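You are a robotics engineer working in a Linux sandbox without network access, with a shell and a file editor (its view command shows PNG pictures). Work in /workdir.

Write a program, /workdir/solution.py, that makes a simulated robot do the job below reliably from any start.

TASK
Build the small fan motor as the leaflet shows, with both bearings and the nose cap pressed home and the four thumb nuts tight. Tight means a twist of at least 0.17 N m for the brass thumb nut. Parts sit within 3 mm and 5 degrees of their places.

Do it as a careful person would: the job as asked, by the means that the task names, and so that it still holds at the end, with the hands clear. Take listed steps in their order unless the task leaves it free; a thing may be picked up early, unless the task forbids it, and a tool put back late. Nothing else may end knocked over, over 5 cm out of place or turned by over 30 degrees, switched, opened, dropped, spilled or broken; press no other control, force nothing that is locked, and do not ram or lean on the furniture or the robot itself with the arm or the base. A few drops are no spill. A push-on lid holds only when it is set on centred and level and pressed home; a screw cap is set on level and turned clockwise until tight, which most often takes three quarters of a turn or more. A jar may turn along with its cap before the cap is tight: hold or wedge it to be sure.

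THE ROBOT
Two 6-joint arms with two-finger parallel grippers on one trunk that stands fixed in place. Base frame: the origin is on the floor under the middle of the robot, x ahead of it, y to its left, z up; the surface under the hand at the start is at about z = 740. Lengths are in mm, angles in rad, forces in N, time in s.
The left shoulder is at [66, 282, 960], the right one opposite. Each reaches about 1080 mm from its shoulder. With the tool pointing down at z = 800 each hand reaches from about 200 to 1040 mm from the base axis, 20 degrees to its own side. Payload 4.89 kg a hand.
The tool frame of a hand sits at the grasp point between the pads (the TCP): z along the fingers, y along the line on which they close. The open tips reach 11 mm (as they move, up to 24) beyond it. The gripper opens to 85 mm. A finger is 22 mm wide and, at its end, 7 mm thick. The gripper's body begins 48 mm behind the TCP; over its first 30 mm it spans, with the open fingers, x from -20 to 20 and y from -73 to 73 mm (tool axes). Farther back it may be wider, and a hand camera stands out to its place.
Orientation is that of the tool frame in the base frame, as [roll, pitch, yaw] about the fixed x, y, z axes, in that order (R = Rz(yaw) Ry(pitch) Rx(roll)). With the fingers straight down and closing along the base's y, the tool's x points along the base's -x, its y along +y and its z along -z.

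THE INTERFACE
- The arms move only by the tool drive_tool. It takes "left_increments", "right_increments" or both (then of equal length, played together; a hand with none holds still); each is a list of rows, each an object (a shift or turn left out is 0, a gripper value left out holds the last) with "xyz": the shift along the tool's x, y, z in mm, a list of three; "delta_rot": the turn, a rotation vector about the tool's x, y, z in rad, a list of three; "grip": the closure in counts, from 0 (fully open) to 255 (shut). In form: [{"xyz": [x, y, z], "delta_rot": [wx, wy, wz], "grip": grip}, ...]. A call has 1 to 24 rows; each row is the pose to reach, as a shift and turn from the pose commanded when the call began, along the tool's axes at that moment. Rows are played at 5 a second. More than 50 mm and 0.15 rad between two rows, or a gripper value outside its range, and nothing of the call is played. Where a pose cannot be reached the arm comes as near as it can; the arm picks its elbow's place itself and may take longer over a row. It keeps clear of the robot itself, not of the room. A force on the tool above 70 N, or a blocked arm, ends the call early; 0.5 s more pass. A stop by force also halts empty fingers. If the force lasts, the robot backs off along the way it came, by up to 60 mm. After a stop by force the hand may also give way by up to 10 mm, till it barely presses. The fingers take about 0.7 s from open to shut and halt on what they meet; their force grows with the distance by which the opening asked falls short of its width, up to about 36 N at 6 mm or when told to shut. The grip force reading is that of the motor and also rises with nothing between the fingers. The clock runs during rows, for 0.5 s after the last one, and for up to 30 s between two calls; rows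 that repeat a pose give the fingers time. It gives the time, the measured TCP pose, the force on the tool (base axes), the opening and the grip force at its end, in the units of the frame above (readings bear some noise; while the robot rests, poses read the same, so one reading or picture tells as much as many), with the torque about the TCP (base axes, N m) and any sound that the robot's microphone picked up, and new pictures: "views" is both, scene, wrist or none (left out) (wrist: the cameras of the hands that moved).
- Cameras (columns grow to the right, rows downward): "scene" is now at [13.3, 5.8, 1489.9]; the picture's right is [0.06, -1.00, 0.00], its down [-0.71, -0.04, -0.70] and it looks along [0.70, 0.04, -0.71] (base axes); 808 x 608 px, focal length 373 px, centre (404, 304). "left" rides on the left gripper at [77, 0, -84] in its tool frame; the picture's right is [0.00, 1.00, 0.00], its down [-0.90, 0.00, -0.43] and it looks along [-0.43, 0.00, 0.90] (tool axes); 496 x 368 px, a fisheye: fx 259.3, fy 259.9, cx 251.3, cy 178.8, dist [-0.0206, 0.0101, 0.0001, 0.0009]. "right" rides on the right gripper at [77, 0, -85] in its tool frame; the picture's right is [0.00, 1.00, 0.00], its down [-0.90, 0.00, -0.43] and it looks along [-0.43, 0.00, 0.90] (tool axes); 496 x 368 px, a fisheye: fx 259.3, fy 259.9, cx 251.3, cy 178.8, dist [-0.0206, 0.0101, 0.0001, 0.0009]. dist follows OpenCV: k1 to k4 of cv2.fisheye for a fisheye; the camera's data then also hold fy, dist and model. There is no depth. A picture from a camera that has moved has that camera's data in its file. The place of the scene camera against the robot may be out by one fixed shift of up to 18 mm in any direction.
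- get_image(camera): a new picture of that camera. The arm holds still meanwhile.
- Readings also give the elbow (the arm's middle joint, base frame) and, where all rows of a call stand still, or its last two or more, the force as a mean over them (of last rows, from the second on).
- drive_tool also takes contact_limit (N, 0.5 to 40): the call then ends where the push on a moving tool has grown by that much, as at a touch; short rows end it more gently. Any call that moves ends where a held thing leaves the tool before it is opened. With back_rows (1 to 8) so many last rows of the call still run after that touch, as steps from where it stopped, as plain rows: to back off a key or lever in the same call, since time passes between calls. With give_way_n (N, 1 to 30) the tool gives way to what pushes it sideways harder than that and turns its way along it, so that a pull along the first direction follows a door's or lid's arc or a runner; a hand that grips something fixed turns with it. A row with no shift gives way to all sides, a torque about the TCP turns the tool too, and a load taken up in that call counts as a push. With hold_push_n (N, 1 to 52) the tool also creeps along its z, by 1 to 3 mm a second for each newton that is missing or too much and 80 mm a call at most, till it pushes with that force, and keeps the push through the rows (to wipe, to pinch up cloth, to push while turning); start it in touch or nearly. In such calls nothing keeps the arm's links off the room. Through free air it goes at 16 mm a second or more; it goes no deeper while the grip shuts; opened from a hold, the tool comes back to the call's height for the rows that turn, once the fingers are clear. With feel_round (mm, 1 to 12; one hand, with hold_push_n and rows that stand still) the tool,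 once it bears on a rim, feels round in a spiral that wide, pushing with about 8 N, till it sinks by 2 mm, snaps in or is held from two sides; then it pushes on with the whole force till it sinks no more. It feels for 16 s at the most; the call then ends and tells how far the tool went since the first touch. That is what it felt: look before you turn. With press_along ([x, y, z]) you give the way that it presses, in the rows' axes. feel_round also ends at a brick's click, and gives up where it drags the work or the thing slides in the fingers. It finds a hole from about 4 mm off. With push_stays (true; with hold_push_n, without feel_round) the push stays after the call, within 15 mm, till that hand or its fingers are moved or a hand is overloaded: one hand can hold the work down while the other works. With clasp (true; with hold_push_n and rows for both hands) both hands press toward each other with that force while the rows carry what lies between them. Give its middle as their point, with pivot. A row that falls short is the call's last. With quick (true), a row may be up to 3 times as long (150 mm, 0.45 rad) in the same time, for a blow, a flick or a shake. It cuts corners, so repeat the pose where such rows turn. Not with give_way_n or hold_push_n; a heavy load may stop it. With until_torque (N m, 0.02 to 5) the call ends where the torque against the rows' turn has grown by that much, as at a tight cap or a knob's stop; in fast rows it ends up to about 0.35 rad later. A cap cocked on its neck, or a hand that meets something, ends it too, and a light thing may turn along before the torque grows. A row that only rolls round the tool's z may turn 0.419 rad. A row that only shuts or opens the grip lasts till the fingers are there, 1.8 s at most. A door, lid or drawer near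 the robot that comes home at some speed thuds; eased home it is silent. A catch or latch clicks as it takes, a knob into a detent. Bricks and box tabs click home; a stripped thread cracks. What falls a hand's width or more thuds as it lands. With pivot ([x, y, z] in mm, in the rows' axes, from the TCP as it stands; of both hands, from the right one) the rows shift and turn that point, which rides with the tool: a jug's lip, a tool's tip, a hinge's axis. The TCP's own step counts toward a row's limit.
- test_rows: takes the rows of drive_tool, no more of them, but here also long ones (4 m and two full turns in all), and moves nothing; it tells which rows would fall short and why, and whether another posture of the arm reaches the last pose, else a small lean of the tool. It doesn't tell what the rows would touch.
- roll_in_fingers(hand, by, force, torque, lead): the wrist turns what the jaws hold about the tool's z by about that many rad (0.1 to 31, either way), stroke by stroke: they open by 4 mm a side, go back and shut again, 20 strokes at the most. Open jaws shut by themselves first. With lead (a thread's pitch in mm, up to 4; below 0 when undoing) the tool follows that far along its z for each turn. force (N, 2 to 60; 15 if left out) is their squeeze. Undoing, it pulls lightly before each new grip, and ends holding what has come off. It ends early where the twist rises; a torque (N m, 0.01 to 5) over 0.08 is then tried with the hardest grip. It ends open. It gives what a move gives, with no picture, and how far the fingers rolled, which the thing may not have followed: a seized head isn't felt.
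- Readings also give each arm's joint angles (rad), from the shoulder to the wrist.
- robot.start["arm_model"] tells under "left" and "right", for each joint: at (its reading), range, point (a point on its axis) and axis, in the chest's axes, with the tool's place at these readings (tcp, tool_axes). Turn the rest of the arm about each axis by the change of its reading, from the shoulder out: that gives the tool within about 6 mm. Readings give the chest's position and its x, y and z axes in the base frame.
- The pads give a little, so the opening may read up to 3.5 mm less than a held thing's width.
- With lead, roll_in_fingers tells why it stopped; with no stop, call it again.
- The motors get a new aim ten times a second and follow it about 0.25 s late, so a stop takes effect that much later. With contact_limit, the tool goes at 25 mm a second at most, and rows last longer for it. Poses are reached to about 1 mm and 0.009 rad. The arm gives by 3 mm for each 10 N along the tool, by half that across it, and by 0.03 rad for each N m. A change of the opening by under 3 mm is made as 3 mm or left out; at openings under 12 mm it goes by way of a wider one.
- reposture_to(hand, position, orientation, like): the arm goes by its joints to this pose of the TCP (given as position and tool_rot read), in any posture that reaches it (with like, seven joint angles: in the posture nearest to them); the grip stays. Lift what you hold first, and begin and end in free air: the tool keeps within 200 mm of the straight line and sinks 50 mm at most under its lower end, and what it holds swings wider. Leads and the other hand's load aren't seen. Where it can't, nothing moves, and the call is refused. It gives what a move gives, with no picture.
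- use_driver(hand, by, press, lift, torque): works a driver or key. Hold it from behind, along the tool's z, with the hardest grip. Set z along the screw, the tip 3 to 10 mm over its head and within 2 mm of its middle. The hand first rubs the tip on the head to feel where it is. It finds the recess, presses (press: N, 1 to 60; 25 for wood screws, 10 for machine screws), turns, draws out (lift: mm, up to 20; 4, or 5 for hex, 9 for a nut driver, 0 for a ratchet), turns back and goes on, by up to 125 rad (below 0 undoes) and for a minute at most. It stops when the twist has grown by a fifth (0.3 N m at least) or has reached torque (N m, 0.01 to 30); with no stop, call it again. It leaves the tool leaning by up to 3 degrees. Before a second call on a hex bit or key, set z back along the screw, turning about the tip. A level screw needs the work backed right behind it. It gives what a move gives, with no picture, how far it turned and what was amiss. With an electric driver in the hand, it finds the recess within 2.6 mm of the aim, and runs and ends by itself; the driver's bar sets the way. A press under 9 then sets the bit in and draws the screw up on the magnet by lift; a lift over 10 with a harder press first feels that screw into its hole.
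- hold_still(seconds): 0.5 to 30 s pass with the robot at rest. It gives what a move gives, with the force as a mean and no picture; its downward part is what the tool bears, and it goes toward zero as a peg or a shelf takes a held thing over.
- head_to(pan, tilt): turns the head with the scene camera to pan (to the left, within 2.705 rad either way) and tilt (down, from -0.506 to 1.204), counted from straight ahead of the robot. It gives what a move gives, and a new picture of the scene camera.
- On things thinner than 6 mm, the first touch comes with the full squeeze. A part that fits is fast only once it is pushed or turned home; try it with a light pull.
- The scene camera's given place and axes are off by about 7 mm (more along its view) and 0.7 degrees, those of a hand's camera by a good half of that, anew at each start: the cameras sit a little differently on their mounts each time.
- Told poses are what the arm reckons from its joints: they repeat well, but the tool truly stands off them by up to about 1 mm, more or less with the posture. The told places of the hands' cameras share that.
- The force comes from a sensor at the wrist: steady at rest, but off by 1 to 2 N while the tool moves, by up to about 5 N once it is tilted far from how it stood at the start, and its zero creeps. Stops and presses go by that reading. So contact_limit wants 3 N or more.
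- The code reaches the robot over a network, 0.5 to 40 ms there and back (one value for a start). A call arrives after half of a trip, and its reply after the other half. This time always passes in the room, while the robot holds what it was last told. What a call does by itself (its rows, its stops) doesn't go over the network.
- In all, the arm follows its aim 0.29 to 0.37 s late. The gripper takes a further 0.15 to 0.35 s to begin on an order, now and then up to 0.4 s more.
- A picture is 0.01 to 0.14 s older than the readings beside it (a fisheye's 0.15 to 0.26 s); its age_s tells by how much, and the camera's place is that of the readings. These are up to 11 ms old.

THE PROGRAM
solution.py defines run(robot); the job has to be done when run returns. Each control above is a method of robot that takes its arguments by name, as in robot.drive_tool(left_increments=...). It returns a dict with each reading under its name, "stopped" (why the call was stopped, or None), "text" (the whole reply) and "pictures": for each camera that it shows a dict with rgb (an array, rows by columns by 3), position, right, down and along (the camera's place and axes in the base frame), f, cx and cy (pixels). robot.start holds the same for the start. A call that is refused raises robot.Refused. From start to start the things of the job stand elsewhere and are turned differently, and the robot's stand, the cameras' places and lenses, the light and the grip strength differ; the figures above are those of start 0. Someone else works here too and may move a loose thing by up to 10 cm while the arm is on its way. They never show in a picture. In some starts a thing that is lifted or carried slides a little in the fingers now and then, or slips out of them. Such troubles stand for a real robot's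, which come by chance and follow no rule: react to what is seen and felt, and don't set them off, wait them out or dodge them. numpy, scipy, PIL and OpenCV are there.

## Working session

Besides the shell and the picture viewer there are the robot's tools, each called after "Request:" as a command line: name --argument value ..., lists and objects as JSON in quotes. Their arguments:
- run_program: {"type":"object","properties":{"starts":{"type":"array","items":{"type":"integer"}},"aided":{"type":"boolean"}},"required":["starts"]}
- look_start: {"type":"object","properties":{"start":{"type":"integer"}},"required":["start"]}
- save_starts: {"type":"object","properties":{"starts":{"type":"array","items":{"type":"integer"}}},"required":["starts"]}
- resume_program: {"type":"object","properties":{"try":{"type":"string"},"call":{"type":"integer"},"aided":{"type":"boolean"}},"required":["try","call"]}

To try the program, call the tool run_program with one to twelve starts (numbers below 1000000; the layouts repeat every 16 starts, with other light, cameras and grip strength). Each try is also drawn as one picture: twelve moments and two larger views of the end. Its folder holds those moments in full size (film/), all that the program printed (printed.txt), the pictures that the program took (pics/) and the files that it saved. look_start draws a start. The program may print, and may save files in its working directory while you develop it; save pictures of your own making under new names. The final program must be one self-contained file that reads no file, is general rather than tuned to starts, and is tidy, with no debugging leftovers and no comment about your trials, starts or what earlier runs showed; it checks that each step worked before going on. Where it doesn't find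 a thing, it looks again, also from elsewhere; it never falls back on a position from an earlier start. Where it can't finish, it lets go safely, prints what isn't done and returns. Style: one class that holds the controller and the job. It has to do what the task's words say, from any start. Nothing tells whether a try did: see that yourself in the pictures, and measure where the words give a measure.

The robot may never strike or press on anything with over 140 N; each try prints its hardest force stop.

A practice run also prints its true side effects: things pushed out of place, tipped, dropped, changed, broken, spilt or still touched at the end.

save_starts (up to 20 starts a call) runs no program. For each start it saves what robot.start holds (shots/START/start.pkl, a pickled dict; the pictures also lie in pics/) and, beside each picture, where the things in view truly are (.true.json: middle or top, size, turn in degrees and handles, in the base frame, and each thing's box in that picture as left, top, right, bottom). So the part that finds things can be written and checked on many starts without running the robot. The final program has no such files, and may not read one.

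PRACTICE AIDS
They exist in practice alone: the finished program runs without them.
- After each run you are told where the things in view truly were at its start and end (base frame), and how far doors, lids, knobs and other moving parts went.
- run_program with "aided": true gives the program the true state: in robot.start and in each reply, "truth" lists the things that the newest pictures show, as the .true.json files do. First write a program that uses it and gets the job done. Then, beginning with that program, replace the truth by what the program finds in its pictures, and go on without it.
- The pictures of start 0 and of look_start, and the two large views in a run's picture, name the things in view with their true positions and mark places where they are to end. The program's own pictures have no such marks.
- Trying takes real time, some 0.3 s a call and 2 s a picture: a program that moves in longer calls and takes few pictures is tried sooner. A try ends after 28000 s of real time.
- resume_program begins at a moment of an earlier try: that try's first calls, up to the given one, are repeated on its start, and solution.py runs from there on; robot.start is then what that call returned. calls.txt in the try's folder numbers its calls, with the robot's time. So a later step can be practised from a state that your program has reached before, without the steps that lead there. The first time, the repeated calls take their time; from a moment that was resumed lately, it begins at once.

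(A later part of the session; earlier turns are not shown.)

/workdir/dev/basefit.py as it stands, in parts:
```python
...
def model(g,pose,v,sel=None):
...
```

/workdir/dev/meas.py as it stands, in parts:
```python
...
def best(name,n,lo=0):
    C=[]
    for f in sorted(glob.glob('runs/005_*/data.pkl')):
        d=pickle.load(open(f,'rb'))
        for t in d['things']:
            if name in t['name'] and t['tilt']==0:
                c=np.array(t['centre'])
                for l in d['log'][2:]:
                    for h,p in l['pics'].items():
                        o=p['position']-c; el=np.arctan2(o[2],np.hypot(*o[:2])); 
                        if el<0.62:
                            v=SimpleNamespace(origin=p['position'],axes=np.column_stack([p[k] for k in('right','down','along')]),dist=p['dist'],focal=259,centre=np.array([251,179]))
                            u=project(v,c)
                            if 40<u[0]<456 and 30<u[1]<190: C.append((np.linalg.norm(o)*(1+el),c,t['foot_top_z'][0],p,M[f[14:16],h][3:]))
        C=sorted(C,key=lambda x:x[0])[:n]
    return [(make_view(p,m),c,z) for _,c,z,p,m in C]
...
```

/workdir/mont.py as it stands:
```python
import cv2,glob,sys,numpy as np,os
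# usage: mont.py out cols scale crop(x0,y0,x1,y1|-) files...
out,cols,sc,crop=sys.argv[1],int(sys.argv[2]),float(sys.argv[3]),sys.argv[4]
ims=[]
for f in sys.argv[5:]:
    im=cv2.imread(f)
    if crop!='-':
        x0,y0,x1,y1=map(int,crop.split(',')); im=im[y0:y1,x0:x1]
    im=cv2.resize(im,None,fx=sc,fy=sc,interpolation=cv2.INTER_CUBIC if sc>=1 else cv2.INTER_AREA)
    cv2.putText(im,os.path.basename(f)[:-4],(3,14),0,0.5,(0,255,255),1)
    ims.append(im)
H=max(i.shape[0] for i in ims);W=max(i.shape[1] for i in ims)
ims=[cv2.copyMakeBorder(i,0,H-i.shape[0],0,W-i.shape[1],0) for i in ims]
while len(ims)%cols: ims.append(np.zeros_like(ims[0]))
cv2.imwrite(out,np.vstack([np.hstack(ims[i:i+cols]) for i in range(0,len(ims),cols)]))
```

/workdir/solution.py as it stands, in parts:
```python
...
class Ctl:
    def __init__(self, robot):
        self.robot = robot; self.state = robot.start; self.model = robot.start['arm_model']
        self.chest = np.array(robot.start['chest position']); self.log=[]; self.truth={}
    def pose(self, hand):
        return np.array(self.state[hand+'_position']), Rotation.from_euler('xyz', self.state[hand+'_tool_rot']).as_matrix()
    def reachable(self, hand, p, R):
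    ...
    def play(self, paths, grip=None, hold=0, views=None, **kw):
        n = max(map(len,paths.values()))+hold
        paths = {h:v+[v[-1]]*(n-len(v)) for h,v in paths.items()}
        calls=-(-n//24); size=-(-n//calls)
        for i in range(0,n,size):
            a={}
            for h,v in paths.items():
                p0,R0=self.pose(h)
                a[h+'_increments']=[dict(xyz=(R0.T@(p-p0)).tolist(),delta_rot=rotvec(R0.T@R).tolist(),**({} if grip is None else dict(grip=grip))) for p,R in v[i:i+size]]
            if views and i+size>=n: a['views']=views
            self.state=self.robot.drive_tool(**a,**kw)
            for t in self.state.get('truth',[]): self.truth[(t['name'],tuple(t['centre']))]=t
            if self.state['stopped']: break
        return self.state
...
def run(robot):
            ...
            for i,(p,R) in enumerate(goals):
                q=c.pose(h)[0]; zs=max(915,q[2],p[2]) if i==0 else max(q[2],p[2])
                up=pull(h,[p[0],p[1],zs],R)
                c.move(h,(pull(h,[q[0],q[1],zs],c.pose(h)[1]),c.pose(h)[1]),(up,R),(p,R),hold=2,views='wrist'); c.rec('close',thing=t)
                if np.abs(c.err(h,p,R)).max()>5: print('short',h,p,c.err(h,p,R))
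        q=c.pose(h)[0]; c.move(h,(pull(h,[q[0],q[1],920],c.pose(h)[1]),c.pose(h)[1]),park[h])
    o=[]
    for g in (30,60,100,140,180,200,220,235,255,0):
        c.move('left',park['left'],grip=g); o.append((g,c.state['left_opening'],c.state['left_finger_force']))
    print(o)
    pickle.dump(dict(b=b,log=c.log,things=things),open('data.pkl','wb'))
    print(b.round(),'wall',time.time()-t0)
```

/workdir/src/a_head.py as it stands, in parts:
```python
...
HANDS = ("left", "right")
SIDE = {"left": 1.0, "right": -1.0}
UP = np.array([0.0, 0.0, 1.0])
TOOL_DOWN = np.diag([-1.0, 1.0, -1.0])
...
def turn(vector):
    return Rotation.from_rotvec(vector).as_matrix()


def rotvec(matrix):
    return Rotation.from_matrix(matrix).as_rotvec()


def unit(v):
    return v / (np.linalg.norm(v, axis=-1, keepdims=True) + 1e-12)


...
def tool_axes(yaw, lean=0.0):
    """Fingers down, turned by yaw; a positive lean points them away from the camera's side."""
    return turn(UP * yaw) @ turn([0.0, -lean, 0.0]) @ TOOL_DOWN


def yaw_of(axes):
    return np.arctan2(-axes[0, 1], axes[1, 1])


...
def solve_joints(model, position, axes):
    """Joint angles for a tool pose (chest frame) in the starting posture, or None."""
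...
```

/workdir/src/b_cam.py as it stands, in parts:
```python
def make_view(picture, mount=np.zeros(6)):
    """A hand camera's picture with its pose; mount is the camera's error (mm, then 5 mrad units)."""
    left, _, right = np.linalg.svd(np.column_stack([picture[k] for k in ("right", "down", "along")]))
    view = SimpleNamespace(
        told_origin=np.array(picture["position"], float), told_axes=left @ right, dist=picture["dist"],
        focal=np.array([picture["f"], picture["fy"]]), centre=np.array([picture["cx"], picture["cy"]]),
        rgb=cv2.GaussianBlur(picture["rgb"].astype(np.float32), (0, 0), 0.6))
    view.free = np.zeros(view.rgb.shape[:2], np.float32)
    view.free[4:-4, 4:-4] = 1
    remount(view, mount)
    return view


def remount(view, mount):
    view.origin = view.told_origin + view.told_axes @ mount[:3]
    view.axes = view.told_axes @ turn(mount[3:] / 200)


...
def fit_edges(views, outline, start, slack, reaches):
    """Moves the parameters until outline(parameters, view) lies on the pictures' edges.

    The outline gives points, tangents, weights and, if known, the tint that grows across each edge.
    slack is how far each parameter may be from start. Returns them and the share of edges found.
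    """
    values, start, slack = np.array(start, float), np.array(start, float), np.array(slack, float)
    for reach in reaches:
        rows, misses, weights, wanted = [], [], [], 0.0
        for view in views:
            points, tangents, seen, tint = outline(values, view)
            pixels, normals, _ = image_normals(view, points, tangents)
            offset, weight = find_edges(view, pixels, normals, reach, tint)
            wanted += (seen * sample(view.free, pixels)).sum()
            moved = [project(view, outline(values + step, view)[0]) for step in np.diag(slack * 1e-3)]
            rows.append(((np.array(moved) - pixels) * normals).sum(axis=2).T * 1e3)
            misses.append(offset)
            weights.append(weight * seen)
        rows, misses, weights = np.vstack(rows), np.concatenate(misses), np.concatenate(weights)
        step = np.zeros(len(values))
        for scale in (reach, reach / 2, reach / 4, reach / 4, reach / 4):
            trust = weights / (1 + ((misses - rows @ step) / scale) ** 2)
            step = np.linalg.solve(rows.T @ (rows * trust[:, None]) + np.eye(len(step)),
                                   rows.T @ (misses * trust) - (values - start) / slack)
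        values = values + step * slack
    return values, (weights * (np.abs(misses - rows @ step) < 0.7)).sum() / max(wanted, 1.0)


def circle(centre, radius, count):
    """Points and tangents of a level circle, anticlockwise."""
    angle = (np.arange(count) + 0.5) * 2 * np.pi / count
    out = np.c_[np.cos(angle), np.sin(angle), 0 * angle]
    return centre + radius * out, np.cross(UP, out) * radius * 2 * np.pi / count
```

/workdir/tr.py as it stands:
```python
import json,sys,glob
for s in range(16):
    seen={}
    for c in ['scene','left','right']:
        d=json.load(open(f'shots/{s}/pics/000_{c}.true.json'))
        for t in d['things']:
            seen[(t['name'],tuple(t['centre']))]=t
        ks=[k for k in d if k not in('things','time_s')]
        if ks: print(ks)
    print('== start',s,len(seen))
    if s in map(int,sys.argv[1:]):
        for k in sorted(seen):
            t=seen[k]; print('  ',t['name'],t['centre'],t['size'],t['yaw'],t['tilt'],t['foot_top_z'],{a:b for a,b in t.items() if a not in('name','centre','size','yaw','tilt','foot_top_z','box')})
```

View /workdir/start0/pics/000_scene.png

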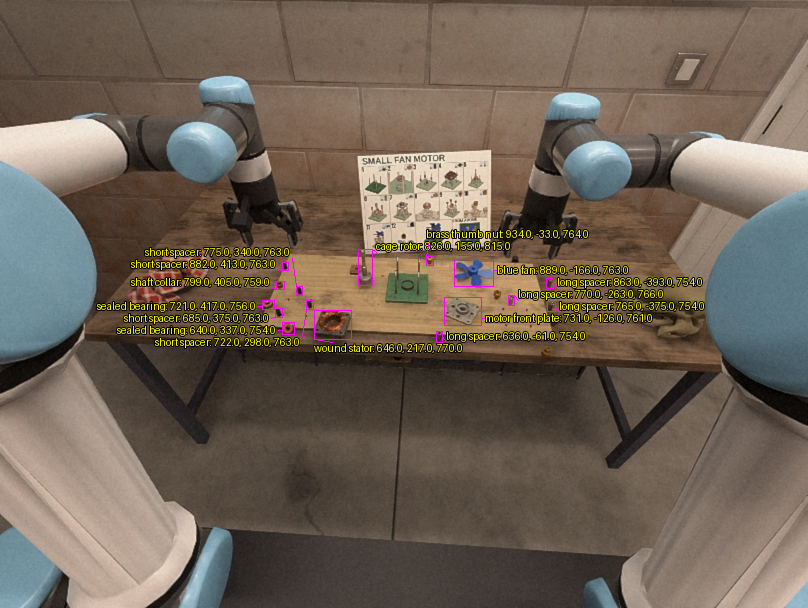

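```bash
cd /workdir && python3 tr.py 1 2 | cut -c1-200; ls runs/003_start3/pics | head -80; ls runs/002_start3/pics
```

```text
== start 0 16
== start 1 16
   blue fan [720.0, -188.0, 763.0] [117.0, 121.0, 22.0] -90.0 0 [752.0, 774.0] {}
   brass thumb nut [721.0, -292.0, 764.0] [21.0, 21.0, 24.0] -19.0 0 [752.0, 776.0] {}
   cage rotor [703.0, 145.0, 815.0] [41.0, 41.0, 127.0] 149.0 0 [752.0, 879.0] {}
   long spacer [590.0, -422.0, 754.0] [13.0, 13.0, 28.0] 96.0 0 [740.0, 768.0] {}
   long spacer [625.0, -292.0, 766.0] [13.0, 13.0, 28.0] 116.0 0 [752.0, 780.0] {}
   long spacer [646.0, -398.0, 766.0] [13.0, 13.0, 28.0] 70.0 0 [752.0, 780.0] {}
   long spacer [766.0, -44.0, 766.0] [13.0, 13.0, 28.0] 142.0 0 [752.0, 780.0] {}
   motor front plate [522.0, -238.0, 761.0] [80.0, 80.0, 18.0] 7.0 0 [752.0, 770.0] {}
   sealed bearing [648.0, 438.0, 744.0] [30.0, 30.0, 9.0] -58.0 0 [740.0, 749.0] {}
   sealed bearing [779.0, 217.0, 756.0] [30.0, 30.0, 9.0] -106.0 0 [752.0, 761.0] {}
   shaft collar [672.0, 306.0, 759.0] [18.0, 17.0, 14.0] 57.0 0 [752.0, 766.0] {}
   short spacer [535.0, 315.0, 763.0] [13.0, 13.0, 22.0] -90.0 0 [752.0, 774.0] {}
   short spacer [556.0, 247.0, 763.0] [13.0, 13.0, 22.0] -90.0 0 [752.0, 774.0] {}
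   short spacer [732.0, 342.0, 763.0] [13.0, 13.0, 22.0] 47.0 0 [752.0, 774.0] {}
   short spacer [755.0, 312.0, 763.0] [13.0, 13.0, 22.0] 34.0 0 [752.0, 774.0] {}
   wound stator [540.0, 156.0, 770.0] [80.0, 80.0, 37.0] -144.0 0 [752.0, 789.0] {}
== start 2 16
   blue fan [770.0, -188.0, 763.0] [117.0, 121.0, 22.0] -90.0 0 [752.0, 774.0] {}
   brass thumb nut [721.0, -344.0, 764.0] [21.0, 21.0, 24.0] 39.0 0 [752.0, 776.0] {}
   cage rotor [773.0, 167.0, 815.0] [41.0, 41.0, 127.0] -100.0 0 [752.0, 879.0] {}
   long spacer [563.0, -312.0, 766.0] [13.0, 13.0, 28.0] -81.0 0 [752.0, 780.0] {}
   long spacer [728.0, -390.0, 766.0] [13.0, 13.0, 28.0] 140.0 0 [752.0, 780.0] {}
   long spacer [765.0, -436.0, 754.0] [13.0, 13.0, 28.0] -63.0 0 [740.0, 768.0] {}
   long spacer [866.0, -221.0, 754.0] [13.0, 13.0, 28.0] 130.0 0 [740.0, 768.0] {}
   motor front plate [567.0, -241.0, 761.0] [80.0, 80.0, 18.0] -14.0 0 [752.0, 770.0] {}
   sealed bearing [639.0, 207.0, 756.0] [30.0, 30.0, 9.0] 23.0 0 [752.0, 761.0] {}
   sealed bearing [692.0, 300.0, 756.0] [30.0, 30.0, 9.0] -135.0 0 [752.0, 761.0] {}
   shaft collar [849.0, 342.0, 759.0] [18.0, 17.0, 14.0] 49.0 0 [752.0, 766.0] {}
   short spacer [565.0, 248.0, 763.0] [13.0, 13.0, 22.0] -124.0 0 [752.0, 774.0] {}
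   short spacer [566.0, 330.0, 763.0] [13.0, 13.0, 22.0] 2.0 0 [752.0, 774.0] {}
   short spacer [617.0, 361.0, 763.0] [13.0, 13.0, 22.0] -114.0 0 [752.0, 774.0] {}
   short spacer [784.0, 281.0, 763.0] [13.0, 13.0, 22.0] -102.0 0 [752.0, 774.0] {}
   wound stator [572.0, 4.0, 770.0] [80.0, 80.0, 37.0] -166.0 0 [752.0, 789.0] {}
== start 3 16
== start 4 16
== start 5 16
== start 6 16
== start 7 16
== start 8 16
== start 9 16
== start 10 16
== start 11 16
== start 12 16
== start 13 16
== start 14 16
== start 15 16
000_left.json
000_left.png
000_right.json
000_right.png
000_scene.json
000_scene.png
003_left.json
003_left.png
007_left.json
007_left.png
012_left.json
012_left.png
016_left.json
016_left.png
021_left.json
021_left.png
024_left.json
024_left.png
029_left.json
029_left.png
033_left.json
033_left.png
038_left.json
038_left.png
042_left.json
042_left.png
047_left.json
047_left.png
051_left.json
051_left.png
056_left.json
056_left.png
059_left.json
059_left.png
066_right.json
066_right.png
069_right.json
069_right.png
074_right.json
074_right.png
078_right.json
078_right.png
083_right.json
083_right.png
087_right.json
087_right.png
092_right.json
092_right.png
096_right.json
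096_right.png
100_right.json
100_right.png
104_right.json
104_right.png
000_left.json
000_left.png
000_right.json
000_right.png
000_scene.json
000_scene.png
003_right.json
003_right.png
005_right.json
005_right.png
006_right.json
006_right.png
007_right.json
007_right.png
008_right.json
008_right.png
010_right.json
010_right.png
011_right.json
011_right.png
012_right.json
012_right.png
013_right.json
013_right.png
015_right.json
015_right.png
016_right.json
016_right.png
017_right.json
017_right.png
018_right.json
018_right.png
020_right.json
020_right.png
021_right.json
021_right.png
```

```bash
cd /workdir && python3 mont.py m0.png 6 0.6 - $(ls runs/003_start3/pics/*.png | grep -v 000_) && cat dev/e2.py && python3 tr.py 3 | grep '^  ' | cut -c1-200
```

```text
def run(robot):
    c = Ctl(robot)
    T = robot.start['truth']
    print([k for k in robot.start])
    def look(h,name,x,y,z,tilts=(0.0,-0.6)):
        for t in tilts:
            R = ry(t)@DOWN
            p = np.array([x,y,z])-R@np.array([35,0,32.])
            p[2]=max(p[2],z+28)
            c.move(h,[c.cmd[h][0][0],c.cmd[h][0][1],930])
            c.move(h,[p[0],p[1],930],R)
            r=c.move(h,p,R,hold=2,views='wrist')
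            print(name,t,r['stopped'],r['time_s'])
        c.move(h,[c.cmd[h][0][0],c.cmd[h][0][1],930],DOWN)
    look('left','base',642,27,860)
    look('left','rotor',763,137,880)
    look('left','stator',517,2,790)
    look('left','bearing',484,283,770)
    look('left','short',544,431,765)
    look('left','bearing',711,341,775)
    look('left','collar',780,437,775)
    c.move('left',[560,380,1080])
    look('right','plate',505,-122,785)
    look('right','nut',616,-187,780)
    look('right','fan',720,-139,775)
    look('right','long',677,-388,775)
    look('right','long',508,-247,780)
   blue fan [720.0, -139.0, 763.0] [117.0, 121.0, 22.0] -90.0 0 [752.0, 774.0] {}
   brass thumb nut [616.0, -187.0, 764.0] [21.0, 21.0, 24.0] -107.0 0 [752.0, 776.0] {}
   cage rotor [763.0, 137.0, 815.0] [41.0, 41.0, 127.0] -146.0 0 [752.0, 879.0] {}
   long spacer [508.0, -247.0, 766.0] [13.0, 13.0, 28.0] 167.0 0 [752.0, 780.0] {}
   long spacer [623.0, -231.0, 766.0] [13.0, 13.0, 28.0] 29.0 0 [752.0, 780.0] {}
   long spacer [677.0, -388.0, 754.0] [13.0, 13.0, 28.0] -164.0 0 [740.0, 768.0] {}
   long spacer [789.0, -356.0, 766.0] [13.0, 13.0, 28.0] 35.0 0 [752.0, 780.0] {}
   motor front plate [505.0, -122.0, 761.0] [80.0, 80.0, 18.0] -2.0 0 [752.0, 770.0] {}
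   sealed bearing [484.0, 283.0, 751.0] [30.0, 30.0, 9.0] 164.0 30 [738.0, 764.0] {}
   sealed bearing [711.0, 341.0, 756.0] [30.0, 30.0, 9.0] 16.0 0 [752.0, 761.0] {}
   shaft collar [780.0, 437.0, 749.0] [18.0, 17.0, 14.0] 2.0 90 [736.0, 761.0] {}
   short spacer [544.0, 431.0, 751.0] [13.0, 13.0, 22.0] 140.0 0 [740.0, 762.0] {}
   short spacer [712.0, 401.0, 763.0] [13.0, 13.0, 22.0] -118.0 0 [752.0, 774.0] {}
   short spacer [804.0, 356.0, 763.0] [13.0, 13.0, 22.0] 166.0 0 [752.0, 774.0] {}
   short spacer [814.0, 408.0, 751.0] [13.0, 13.0, 22.0] 162.0 0 [740.0, 762.0] {}
   wound stator [517.0, 2.0, 770.0] [80.0, 80.0, 37.0] 38.0 0 [752.0, 789.0] {}
```

View /workdir/m0.png

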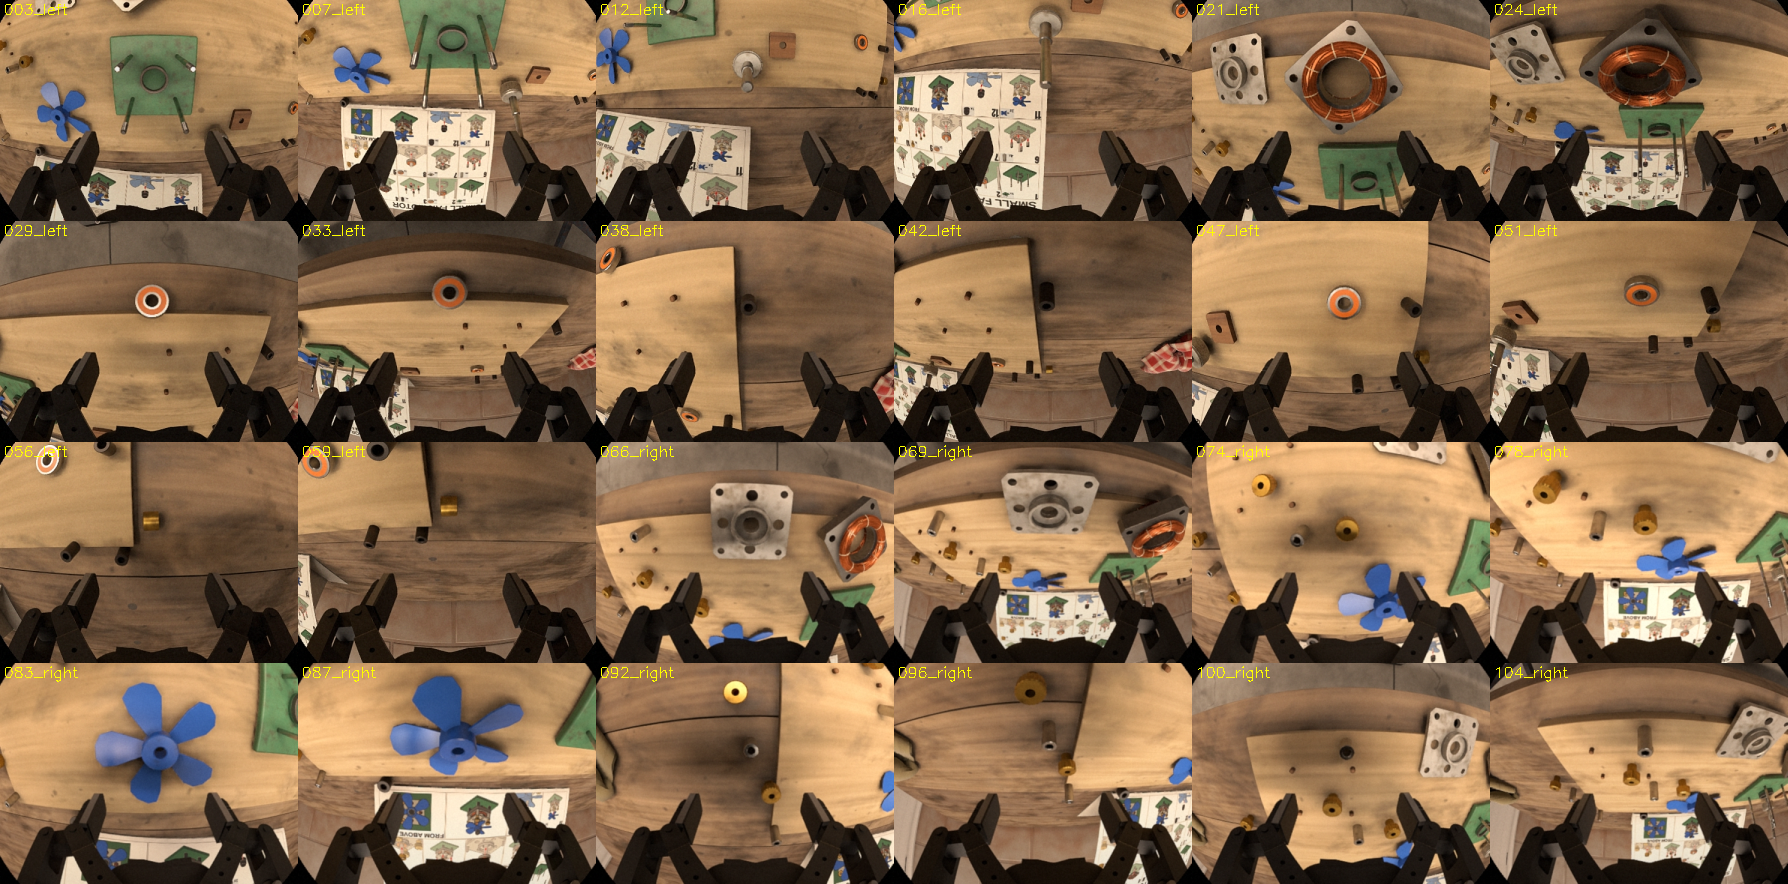

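```bash
cd /workdir && cat > dev/z.py <<'E'
import cv2,numpy as np
def crop(f,x,y,h,sz=440,g=1.2):
    im=cv2.imread(f'runs/003_start3/pics/{f}.png'); im=cv2.copyMakeBorder(im,100,100,100,100,0)
    return np.clip(cv2.resize(im[y+100-h:y+100+h,x+100-h:x+100+h],(sz,sz),interpolation=cv2.INTER_CUBIC)*g,0,255).astype(np.uint8)
A=[crop('083_right',265,148,45),crop('012_left',252,120,40),crop('016_left',252,80,80),crop('078_right',258,130,35),
crop('024_left',252,110,110),crop('069_right',258,100,90),crop('087_right',270,120,70),crop('078_right',95,75,35)]
cv2.imwrite('m0.png',np.vstack([np.hstack(A[:4]),np.hstack(A[4:])]))
E
python3 dev/z.py
```

```text
(no output)
```

View /workdir/m0.png

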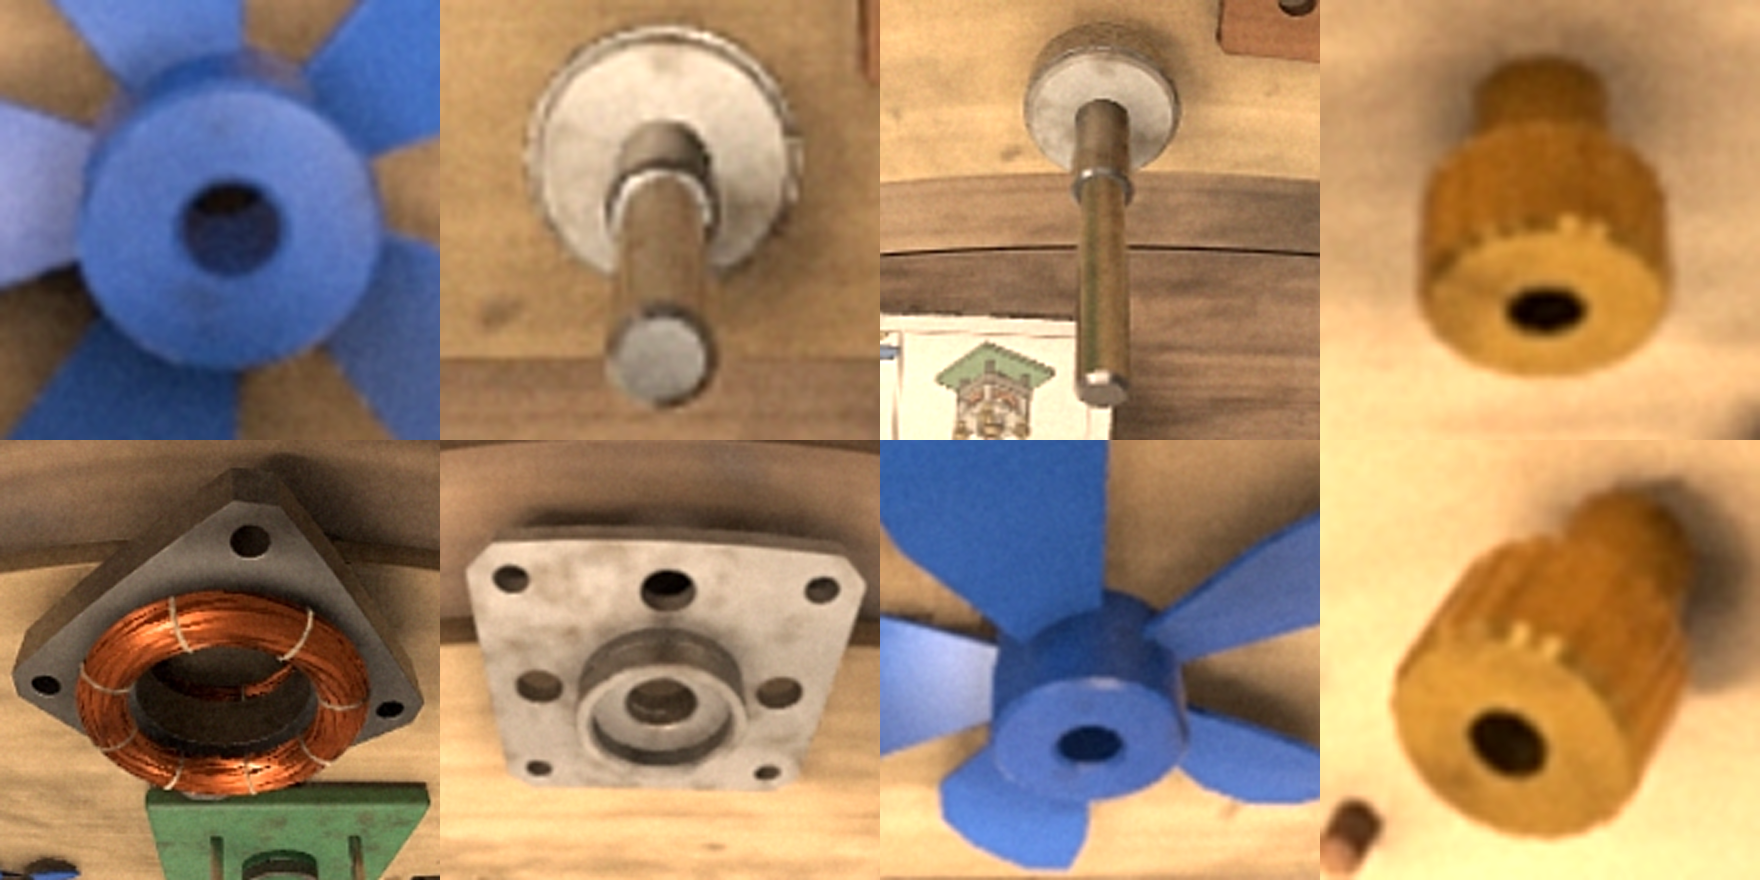

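```bash
cd /workdir && cat >> src/b_cam.py <<'E'


def rays(view, pixels):
    q = (np.asarray(pixels, float) - view.centre) / view.focal
    bent = np.hypot(q[..., 0], q[..., 1]) + 1e-9
    angle = bent
    for _ in range(4):
        angle = bent / np.polyval([*view.dist[::-1], 1.0], angle * angle)
    return np.concatenate([q * (np.sin(angle) / bent)[..., None], np.cos(angle)[..., None]], -1) @ view.axes.T


def on_level(view, pixels, z):
    along = rays(view, pixels)
    return view.origin + along * ((z - view.origin[2]) / along[..., 2])[..., None]
E
cat > dev/ctl2.py <<'E'
import pickle,time
np.set_printoptions(suppress=True,linewidth=200,precision=1)
def tip_depth(w):
    return 24 - 0.92*(57.15-np.sqrt(57.15**2-(w/2-4.85)**2))
def base_outline(pose,view,b3):
    c=np.array([pose[0],pose[1],0]); P=[];T=[];S=[]
    for k in range(4):
        out,along,_=turn(UP*(pose[2]+k*np.pi/2)).T
        z=757.4 if (view.told_origin-b3)@out>60 else 762
        P.append(c+out*59.6+np.linspace(-54,54,28)[:,None]*along+UP*z); T.append(np.tile(along*4,(28,1))); S+=[1]*28
    for r,s in ((19.2,-1),(15.05,1)):
        p,t=circle(c+UP*774.7,r,32); P.append(p);T.append(t);S+=[s]*32
    S=np.array(S)
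    return np.vstack(P),np.vstack(T),np.ones(len(S)),-S[:,None]*np.array([1.,-1,0])
class Ctl:
    def __init__(self, robot, model=None):
        self.robot = robot; self.state = robot.start; self.model = model or robot.start['arm_model']
        self.chest = np.array([0.1,0.1,959.9]); self.log=[]; self.truth={}
        self.aim={h:self.pose(h) for h in HANDS}; self.mount={}; self.base={}; self.f=open('log.txt','w'); self.n=0
    def say(self,*a): print(*a,file=self.f,flush=True)
    def pose(self, hand):
        return np.array(self.state[hand+'_position']), Rotation.from_euler('xyz', self.state[hand+'_tool_rot']).as_matrix()
    def reachable(self, hand, p, R):
        q = solve_joints(self.model[hand], np.asarray(p)-self.chest, R)
        if q is None: return False
        lo,hi = np.transpose(self.model[hand]['range'])
        return q[3]>0.3 and abs(q[5]-np.pi/2)<1.25 and (np.delete((q>lo+0.12)&(q<hi-0.12),2)).all()
    def path(self, hand, goals, step=45):
        p0,R0 = self.aim[hand]; out=[]
        for p,R in goals:
            p=np.asarray(p,float)
            y0,y1 = yaw_of(R0), yaw_of(R)
            t0,t1 = rotvec(turn(-UP*y0)@R0@TOOL_DOWN), rotvec(turn(-UP*y1)@R@TOOL_DOWN)
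            n = int(max(1,np.ceil(np.linalg.norm(p-p0)/step), np.ceil((abs(y1-y0)+np.linalg.norm(t1-t0))/0.14)))
            for s in np.arange(1,n+1)/n:
                out.append((p0+(p-p0)*s, turn(UP*(y0+(y1-y0)*s))@turn(t0+(t1-t0)*s)@TOOL_DOWN))
            p0,R0=p,R
        return out
    def note(self,r):
        self.state=r; self.n+=1
        for t in r.get('truth',[]): self.truth[(t['name'],tuple(t['centre']))]=t
    def play(self, paths, opening=None, hold=0, views=None, **kw):
        n = max(map(len,paths.values()))+hold
        paths = {h:v+[v[-1]]*(n-len(v)) for h,v in paths.items()}
        calls=-(-n//24); size=-(-n//calls)
        grip={} if opening is None else dict(grip=int(round(255-3*opening)))
        for i in range(0,n,size):
            a={}
            for h,v in paths.items():
                p0,R0=self.aim[h]
                a[h+'_increments']=[dict(xyz=(R0.T@(p-p0)).tolist(),delta_rot=rotvec(R0.T@R).tolist(),**grip) for p,R in v[i:i+size]]
                self.aim[h]=v[i:i+size][-1]
            if views and i+size>=n: a['views']=views
            self.note(self.robot.drive_tool(**a,**kw))
            if self.state['stopped'] or 'hold_push_n' in kw or 'give_way_n' in kw:
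                for h in paths: self.aim[h]=self.pose(h)
                break
        return self.state
    def move(self, hand, *goals, step=45, **kw):
        return self.play({hand:self.path(hand,goals,step)},**kw)
    def shift(self,hand,d,**kw):
        p,R=self.aim[hand]; return self.move(hand,(p+d,R),**kw)
    def err(self,hand,p,R):
        q,Q=self.pose(hand); return np.r_[q-p,rotvec(Q@R.T)*1000].round(1)
    def tell(self,tag,h,text=False):
        r=self.state
        self.say(self.n,tag,h,'p',self.pose(h)[0],'off aim',self.err(h,*self.aim[h]),'F',np.array(r[h+'_ft_force']),'M',np.array(r[h+'_moment'])*100,'w',r[h+'_opening'],r[h+'_finger_force'],r['stopped'])
        if text: self.say('   TEXT',r['text'][:600].replace('\n',' | '))
    def pull(self,h,p,R):
        p=np.array(p,float); d=unit(np.array([60,SIDE[h]*420,p[2]])-p)
        for _ in range(40):
            if self.reachable(h,p,R): return p
            p=p+d*8
    def park(self,h):
        q,R=self.aim[h]
        self.move(h,(self.pull(h,[q[0],q[1],max(q[2],940)],R),R),([520,SIDE[h]*480,980],tool_axes(0)))
    def calibrate(self,h,b):
        vs=[]
        for yaw,z,off in ((0,980,30),(-2.2,925,10),(-1.1,925,10),(0,915,0),(1.1,925,10),(2.2,925,10)):
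            R=tool_axes(yaw); p=self.pull(h,np.array([b[0],b[1],z])-R@np.array([20+off,0,0]),R)
            self.move(h,(p,R),hold=2,views='wrist'); vs.append(make_view(self.state['pictures'][h]))
            if len(vs)==1:
                im=vs[0].rgb+4; m=(np.log(im[...,1]/np.maximum(im[...,0],im[...,2]))>0.1).astype(np.uint8)
                n,lab,st,ce=cv2.connectedComponentsWithStats(cv2.morphologyEx(m,cv2.MORPH_CLOSE,np.ones((5,5))))
                P=on_level(vs[0],np.argwhere(lab==1+np.argmax(st[1:,4]))[:,::-1],762)
                b=np.r_[np.mean(np.percentile(P[:,:2],[2,98],axis=0),0),762]
        def ol(x,v):
            remount(v,x[3:9]); return base_outline(x[:3],v,b)
        def ol0(x,v):
            p,t,w,s=ol(x,v); w[112:]=0; return p,t,w,s
        x,q=fit_edges(vs,ol0,[*b[:2],0]+[0]*6,[30,30,.2]+[3]*3+[1.2]*3,(24,16,8,4))
        x,q=fit_edges(vs,ol,x,[30,30,.2]+[3]*3+[1.2]*3,(3,2,2))
        self.mount[h]=x[3:]; self.base[h]=x[:3]; self.say('cal',h,x.round(2).tolist(),q)
        return b
def scene_base(pic):
    im = cv2.GaussianBlur(pic['rgb'].astype(np.float32),(0,0),1.0)+4
    g = np.log(im[...,1]/np.maximum(im[...,0],im[...,2]))
    m = cv2.morphologyEx((g>0.12).astype(np.uint8),cv2.MORPH_CLOSE,np.ones((5,5)))
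    n,lab,st,ce = cv2.connectedComponentsWithStats(m)
    k = 1+np.argmax(st[1:,4]); u,v = ce[k]
    r = pic['along']+pic['right']*(u-pic['cx'])/pic['f']+pic['down']*(v-pic['cy'])/pic['f']
    return pic['position']+r*(760-pic['position'][2])/r[2]
class Exp(Ctl):
    SAFE=945
    def over(self,h,p,R,**kw):
        q,Q=self.aim[h]
        self.move(h,(self.pull(h,[q[0],q[1],max(q[2],self.SAFE)],Q),Q),(self.pull(h,[p[0],p[1],max(p[2],self.SAFE)],R),R),**kw)
        self.move(h,(p,R),hold=2)
        self.aim[h]=self.pose(h) if np.abs(self.err(h,p,R)[:3]).max()>1.2 else self.aim[h]
    def pick(self,h,foot,tip,width,yaw=0,gap=16,squeeze=None):
        R=tool_axes(yaw); p=np.array(foot,float)+UP*(tip+tip_depth(width))
        self.over(h,p+UP*30,R,opening=min(85,width+gap))
        self.move(h,(p,R),step=12,hold=2,views='wrist'); self.tell('at part',h)
        self.shift(h,0,opening=0 if squeeze is None else width-squeeze,hold=1); self.tell('shut',h)
        q,Q=self.pose(h); off=Q.T@(np.array(foot)-q); off[1]=0
        self.shift(h,UP*30,step=15,hold=2,views='wrist'); self.tell('lifted',h)
        return off
    def put(self,h,foot,off,yaw=0,above=10,depth=30,limit=4):
        R=tool_axes(yaw); p=np.array(foot,float)-R@off
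        self.over(h,p+UP*(above+10),R)
        self.move(h,(p+UP*above,R),hold=2,views='wrist'); self.tell('above',h)
        e=self.pose(h)[0]-(p+UP*above); e[2]=0
        self.move(h,(p-e-UP*depth,R),step=3,contact_limit=limit,views='wrist'); self.tell('touch',h,True)
        self.say('   foot at',self.pose(h)[0]+R@off, 'wanted',np.array(foot))
    def foot(self,h,off):
        p,R=self.pose(h); return p+R@off
    def release(self,h,width,gap=10,up=40):
        self.shift(h,0,opening=min(85,width+gap),hold=1); self.tell('open',h)
        self.shift(h,UP*up,step=20,hold=2,views='wrist'); self.tell('up',h); self.aim[h]=self.pose(h)
    def named(self,name):
        return [t for t in self.truth.values() if name in t['name']]
    def stud(self,h,k):
        x,y,a=self.base[h]; return np.array([x,y,0])+turn(UP*(a+k*np.pi/2))@[31,31,0]
E
cat > dev/e5.py <<'E'
def run(robot):
    c=Exp(robot); pickle.dump(robot.start['arm_model'],open('model.pkl','wb'))
    c.play({h:c.path(h,[([520,SIDE[h]*480,980],tool_axes(0))]) for h in HANDS},views='scene')
    b=scene_base(c.state['pictures']['scene'])
    for h in HANDS[::-1]:
        b=c.calibrate(h,b)
        if h=='right': c.park(h)
    c.say('calls',c.n)
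    foot=lambda t:np.array([*t['centre'][:2],t['foot_top_z'][0]],float)
    h='left'; B=np.r_[c.base[h][:2],0]
    shorts=c.named('short')[:4]
    t=sorted(c.named('bearing'),key=lambda t:t['centre'][1])[0]
    off=c.pick(h,foot(t),4,30)
    c.put(h,B+UP*775,off,depth=12)
    c.release(h,30,up=20)
    c.move(h,(B+UP*(790+24),tool_axes(0)),opening=0,hold=5); c.tell('fist',h)
    c.shift(h,-UP*25,step=3,contact_limit=4); c.tell('fist touch',h,True)
    for f in (10,20,30,40,50):
        c.shift(h,0,hold=7,hold_push_n=f); c.tell('push %d'%f,h,True)
    c.shift(h,UP*20,hold=2,views='wrist'); c.aim[h]=c.pose(h)
    for k,t in enumerate(shorts):
        off=c.pick(h,foot(t),8,13)
        c.put(h,c.stud(h,k)+UP*852,off,above=5,depth=45)
        if c.foot(h,off)[2]>845:
            c.shift(h,0,hold=5,hold_push_n=8,feel_round=3,views='wrist'); c.tell('feel',h,True)
        c.release(h,13,up=60)
    c.park(h)
    c.note(robot.get_image(camera='scene'))
    for t in c.state['truth']: c.say(t['name'],t['centre'],t['foot_top_z'],t['tilt'])
E
cat src/a_head.py src/b_cam.py dev/ctl2.py dev/e5.py > solution.py
```

```text
(no output)
```

Request:
run_program --starts '[1]' --aided true

```text
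start 1: the program ran to its end; ended at 172 s after 79 calls; force stops 0; side effects: none; picture: runs/006_start1/film.png
truly, at the start (base frame, mm): short spacer middle [556.0, 247.0, 763.0], turned -90.0 degrees; long spacer middle [625.0, -292.0, 766.0], turned 116.0 degrees; short spacer middle [732.0, 342.0, 763.0], turned 47.0 degrees; long spacer middle [766.0, -44.0, 766.0], turned 142.0 degrees; short spacer middle [535.0, 315.0, 763.0], turned -90.0 degrees; long spacer middle [590.0, -422.0, 754.0], turned 96.0 degrees; short spacer middle [755.0, 312.0, 763.0], turned 34.0 degrees; long spacer middle [646.0, -398.0, 766.0], turned 70.0 degrees; wound stator middle [540.0, 156.0, 770.0], turned -144.0 degrees; cage rotor middle [703.0, 145.0, 815.0], turned 149.0 degrees; motor front plate middle [522.0, -238.0, 761.0], turned 7.0 degrees; shaft collar middle [672.0, 306.0, 759.0], turned 57.0 degrees; blue fan middle [720.0, -188.0, 763.0], turned -90.0 degrees; sealed bearing middle [779.0, 217.0, 756.0], turned -106.0 degrees; sealed bearing middle [648.0, 438.0, 744.0], turned -58.0 degrees; brass thumb nut middle [721.0, -292.0, 764.0], turned -19.0 degrees
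truly, at the end (base frame, mm): short spacer middle [691.0, 11.0, 775.0], turned -90.0 degrees; long spacer middle [625.0, -292.0, 766.0], turned 116.0 degrees; short spacer middle [629.0, 11.0, 775.0], turned 51.0 degrees; long spacer middle [766.0, -44.0, 766.0], turned 142.0 degrees; short spacer middle [629.0, -51.0, 775.0], turned -90.0 degrees; long spacer middle [590.0, -422.0, 754.0], turned 96.0 degrees; short spacer middle [692.0, -50.0, 775.0], turned 4.0 degrees; long spacer middle [646.0, -398.0, 766.0], turned 70.0 degrees; wound stator middle [540.0, 156.0, 770.0], turned -144.0 degrees; cage rotor middle [703.0, 145.0, 815.0], turned 149.0 degrees; motor front plate middle [522.0, -238.0, 761.0], turned 7.0 degrees; shaft collar middle [672.0, 306.0, 759.0], turned 57.0 degrees; blue fan middle [720.0, -189.0, 763.0], turned -90.0 degrees; sealed bearing middle [660.0, -20.0, 774.0], turned -105.0 degrees; sealed bearing middle [648.0, 438.0, 744.0], turned -58.0 degrees; brass thumb nut middle [721.0, -292.0, 764.0], turned -19.0 degrees
```

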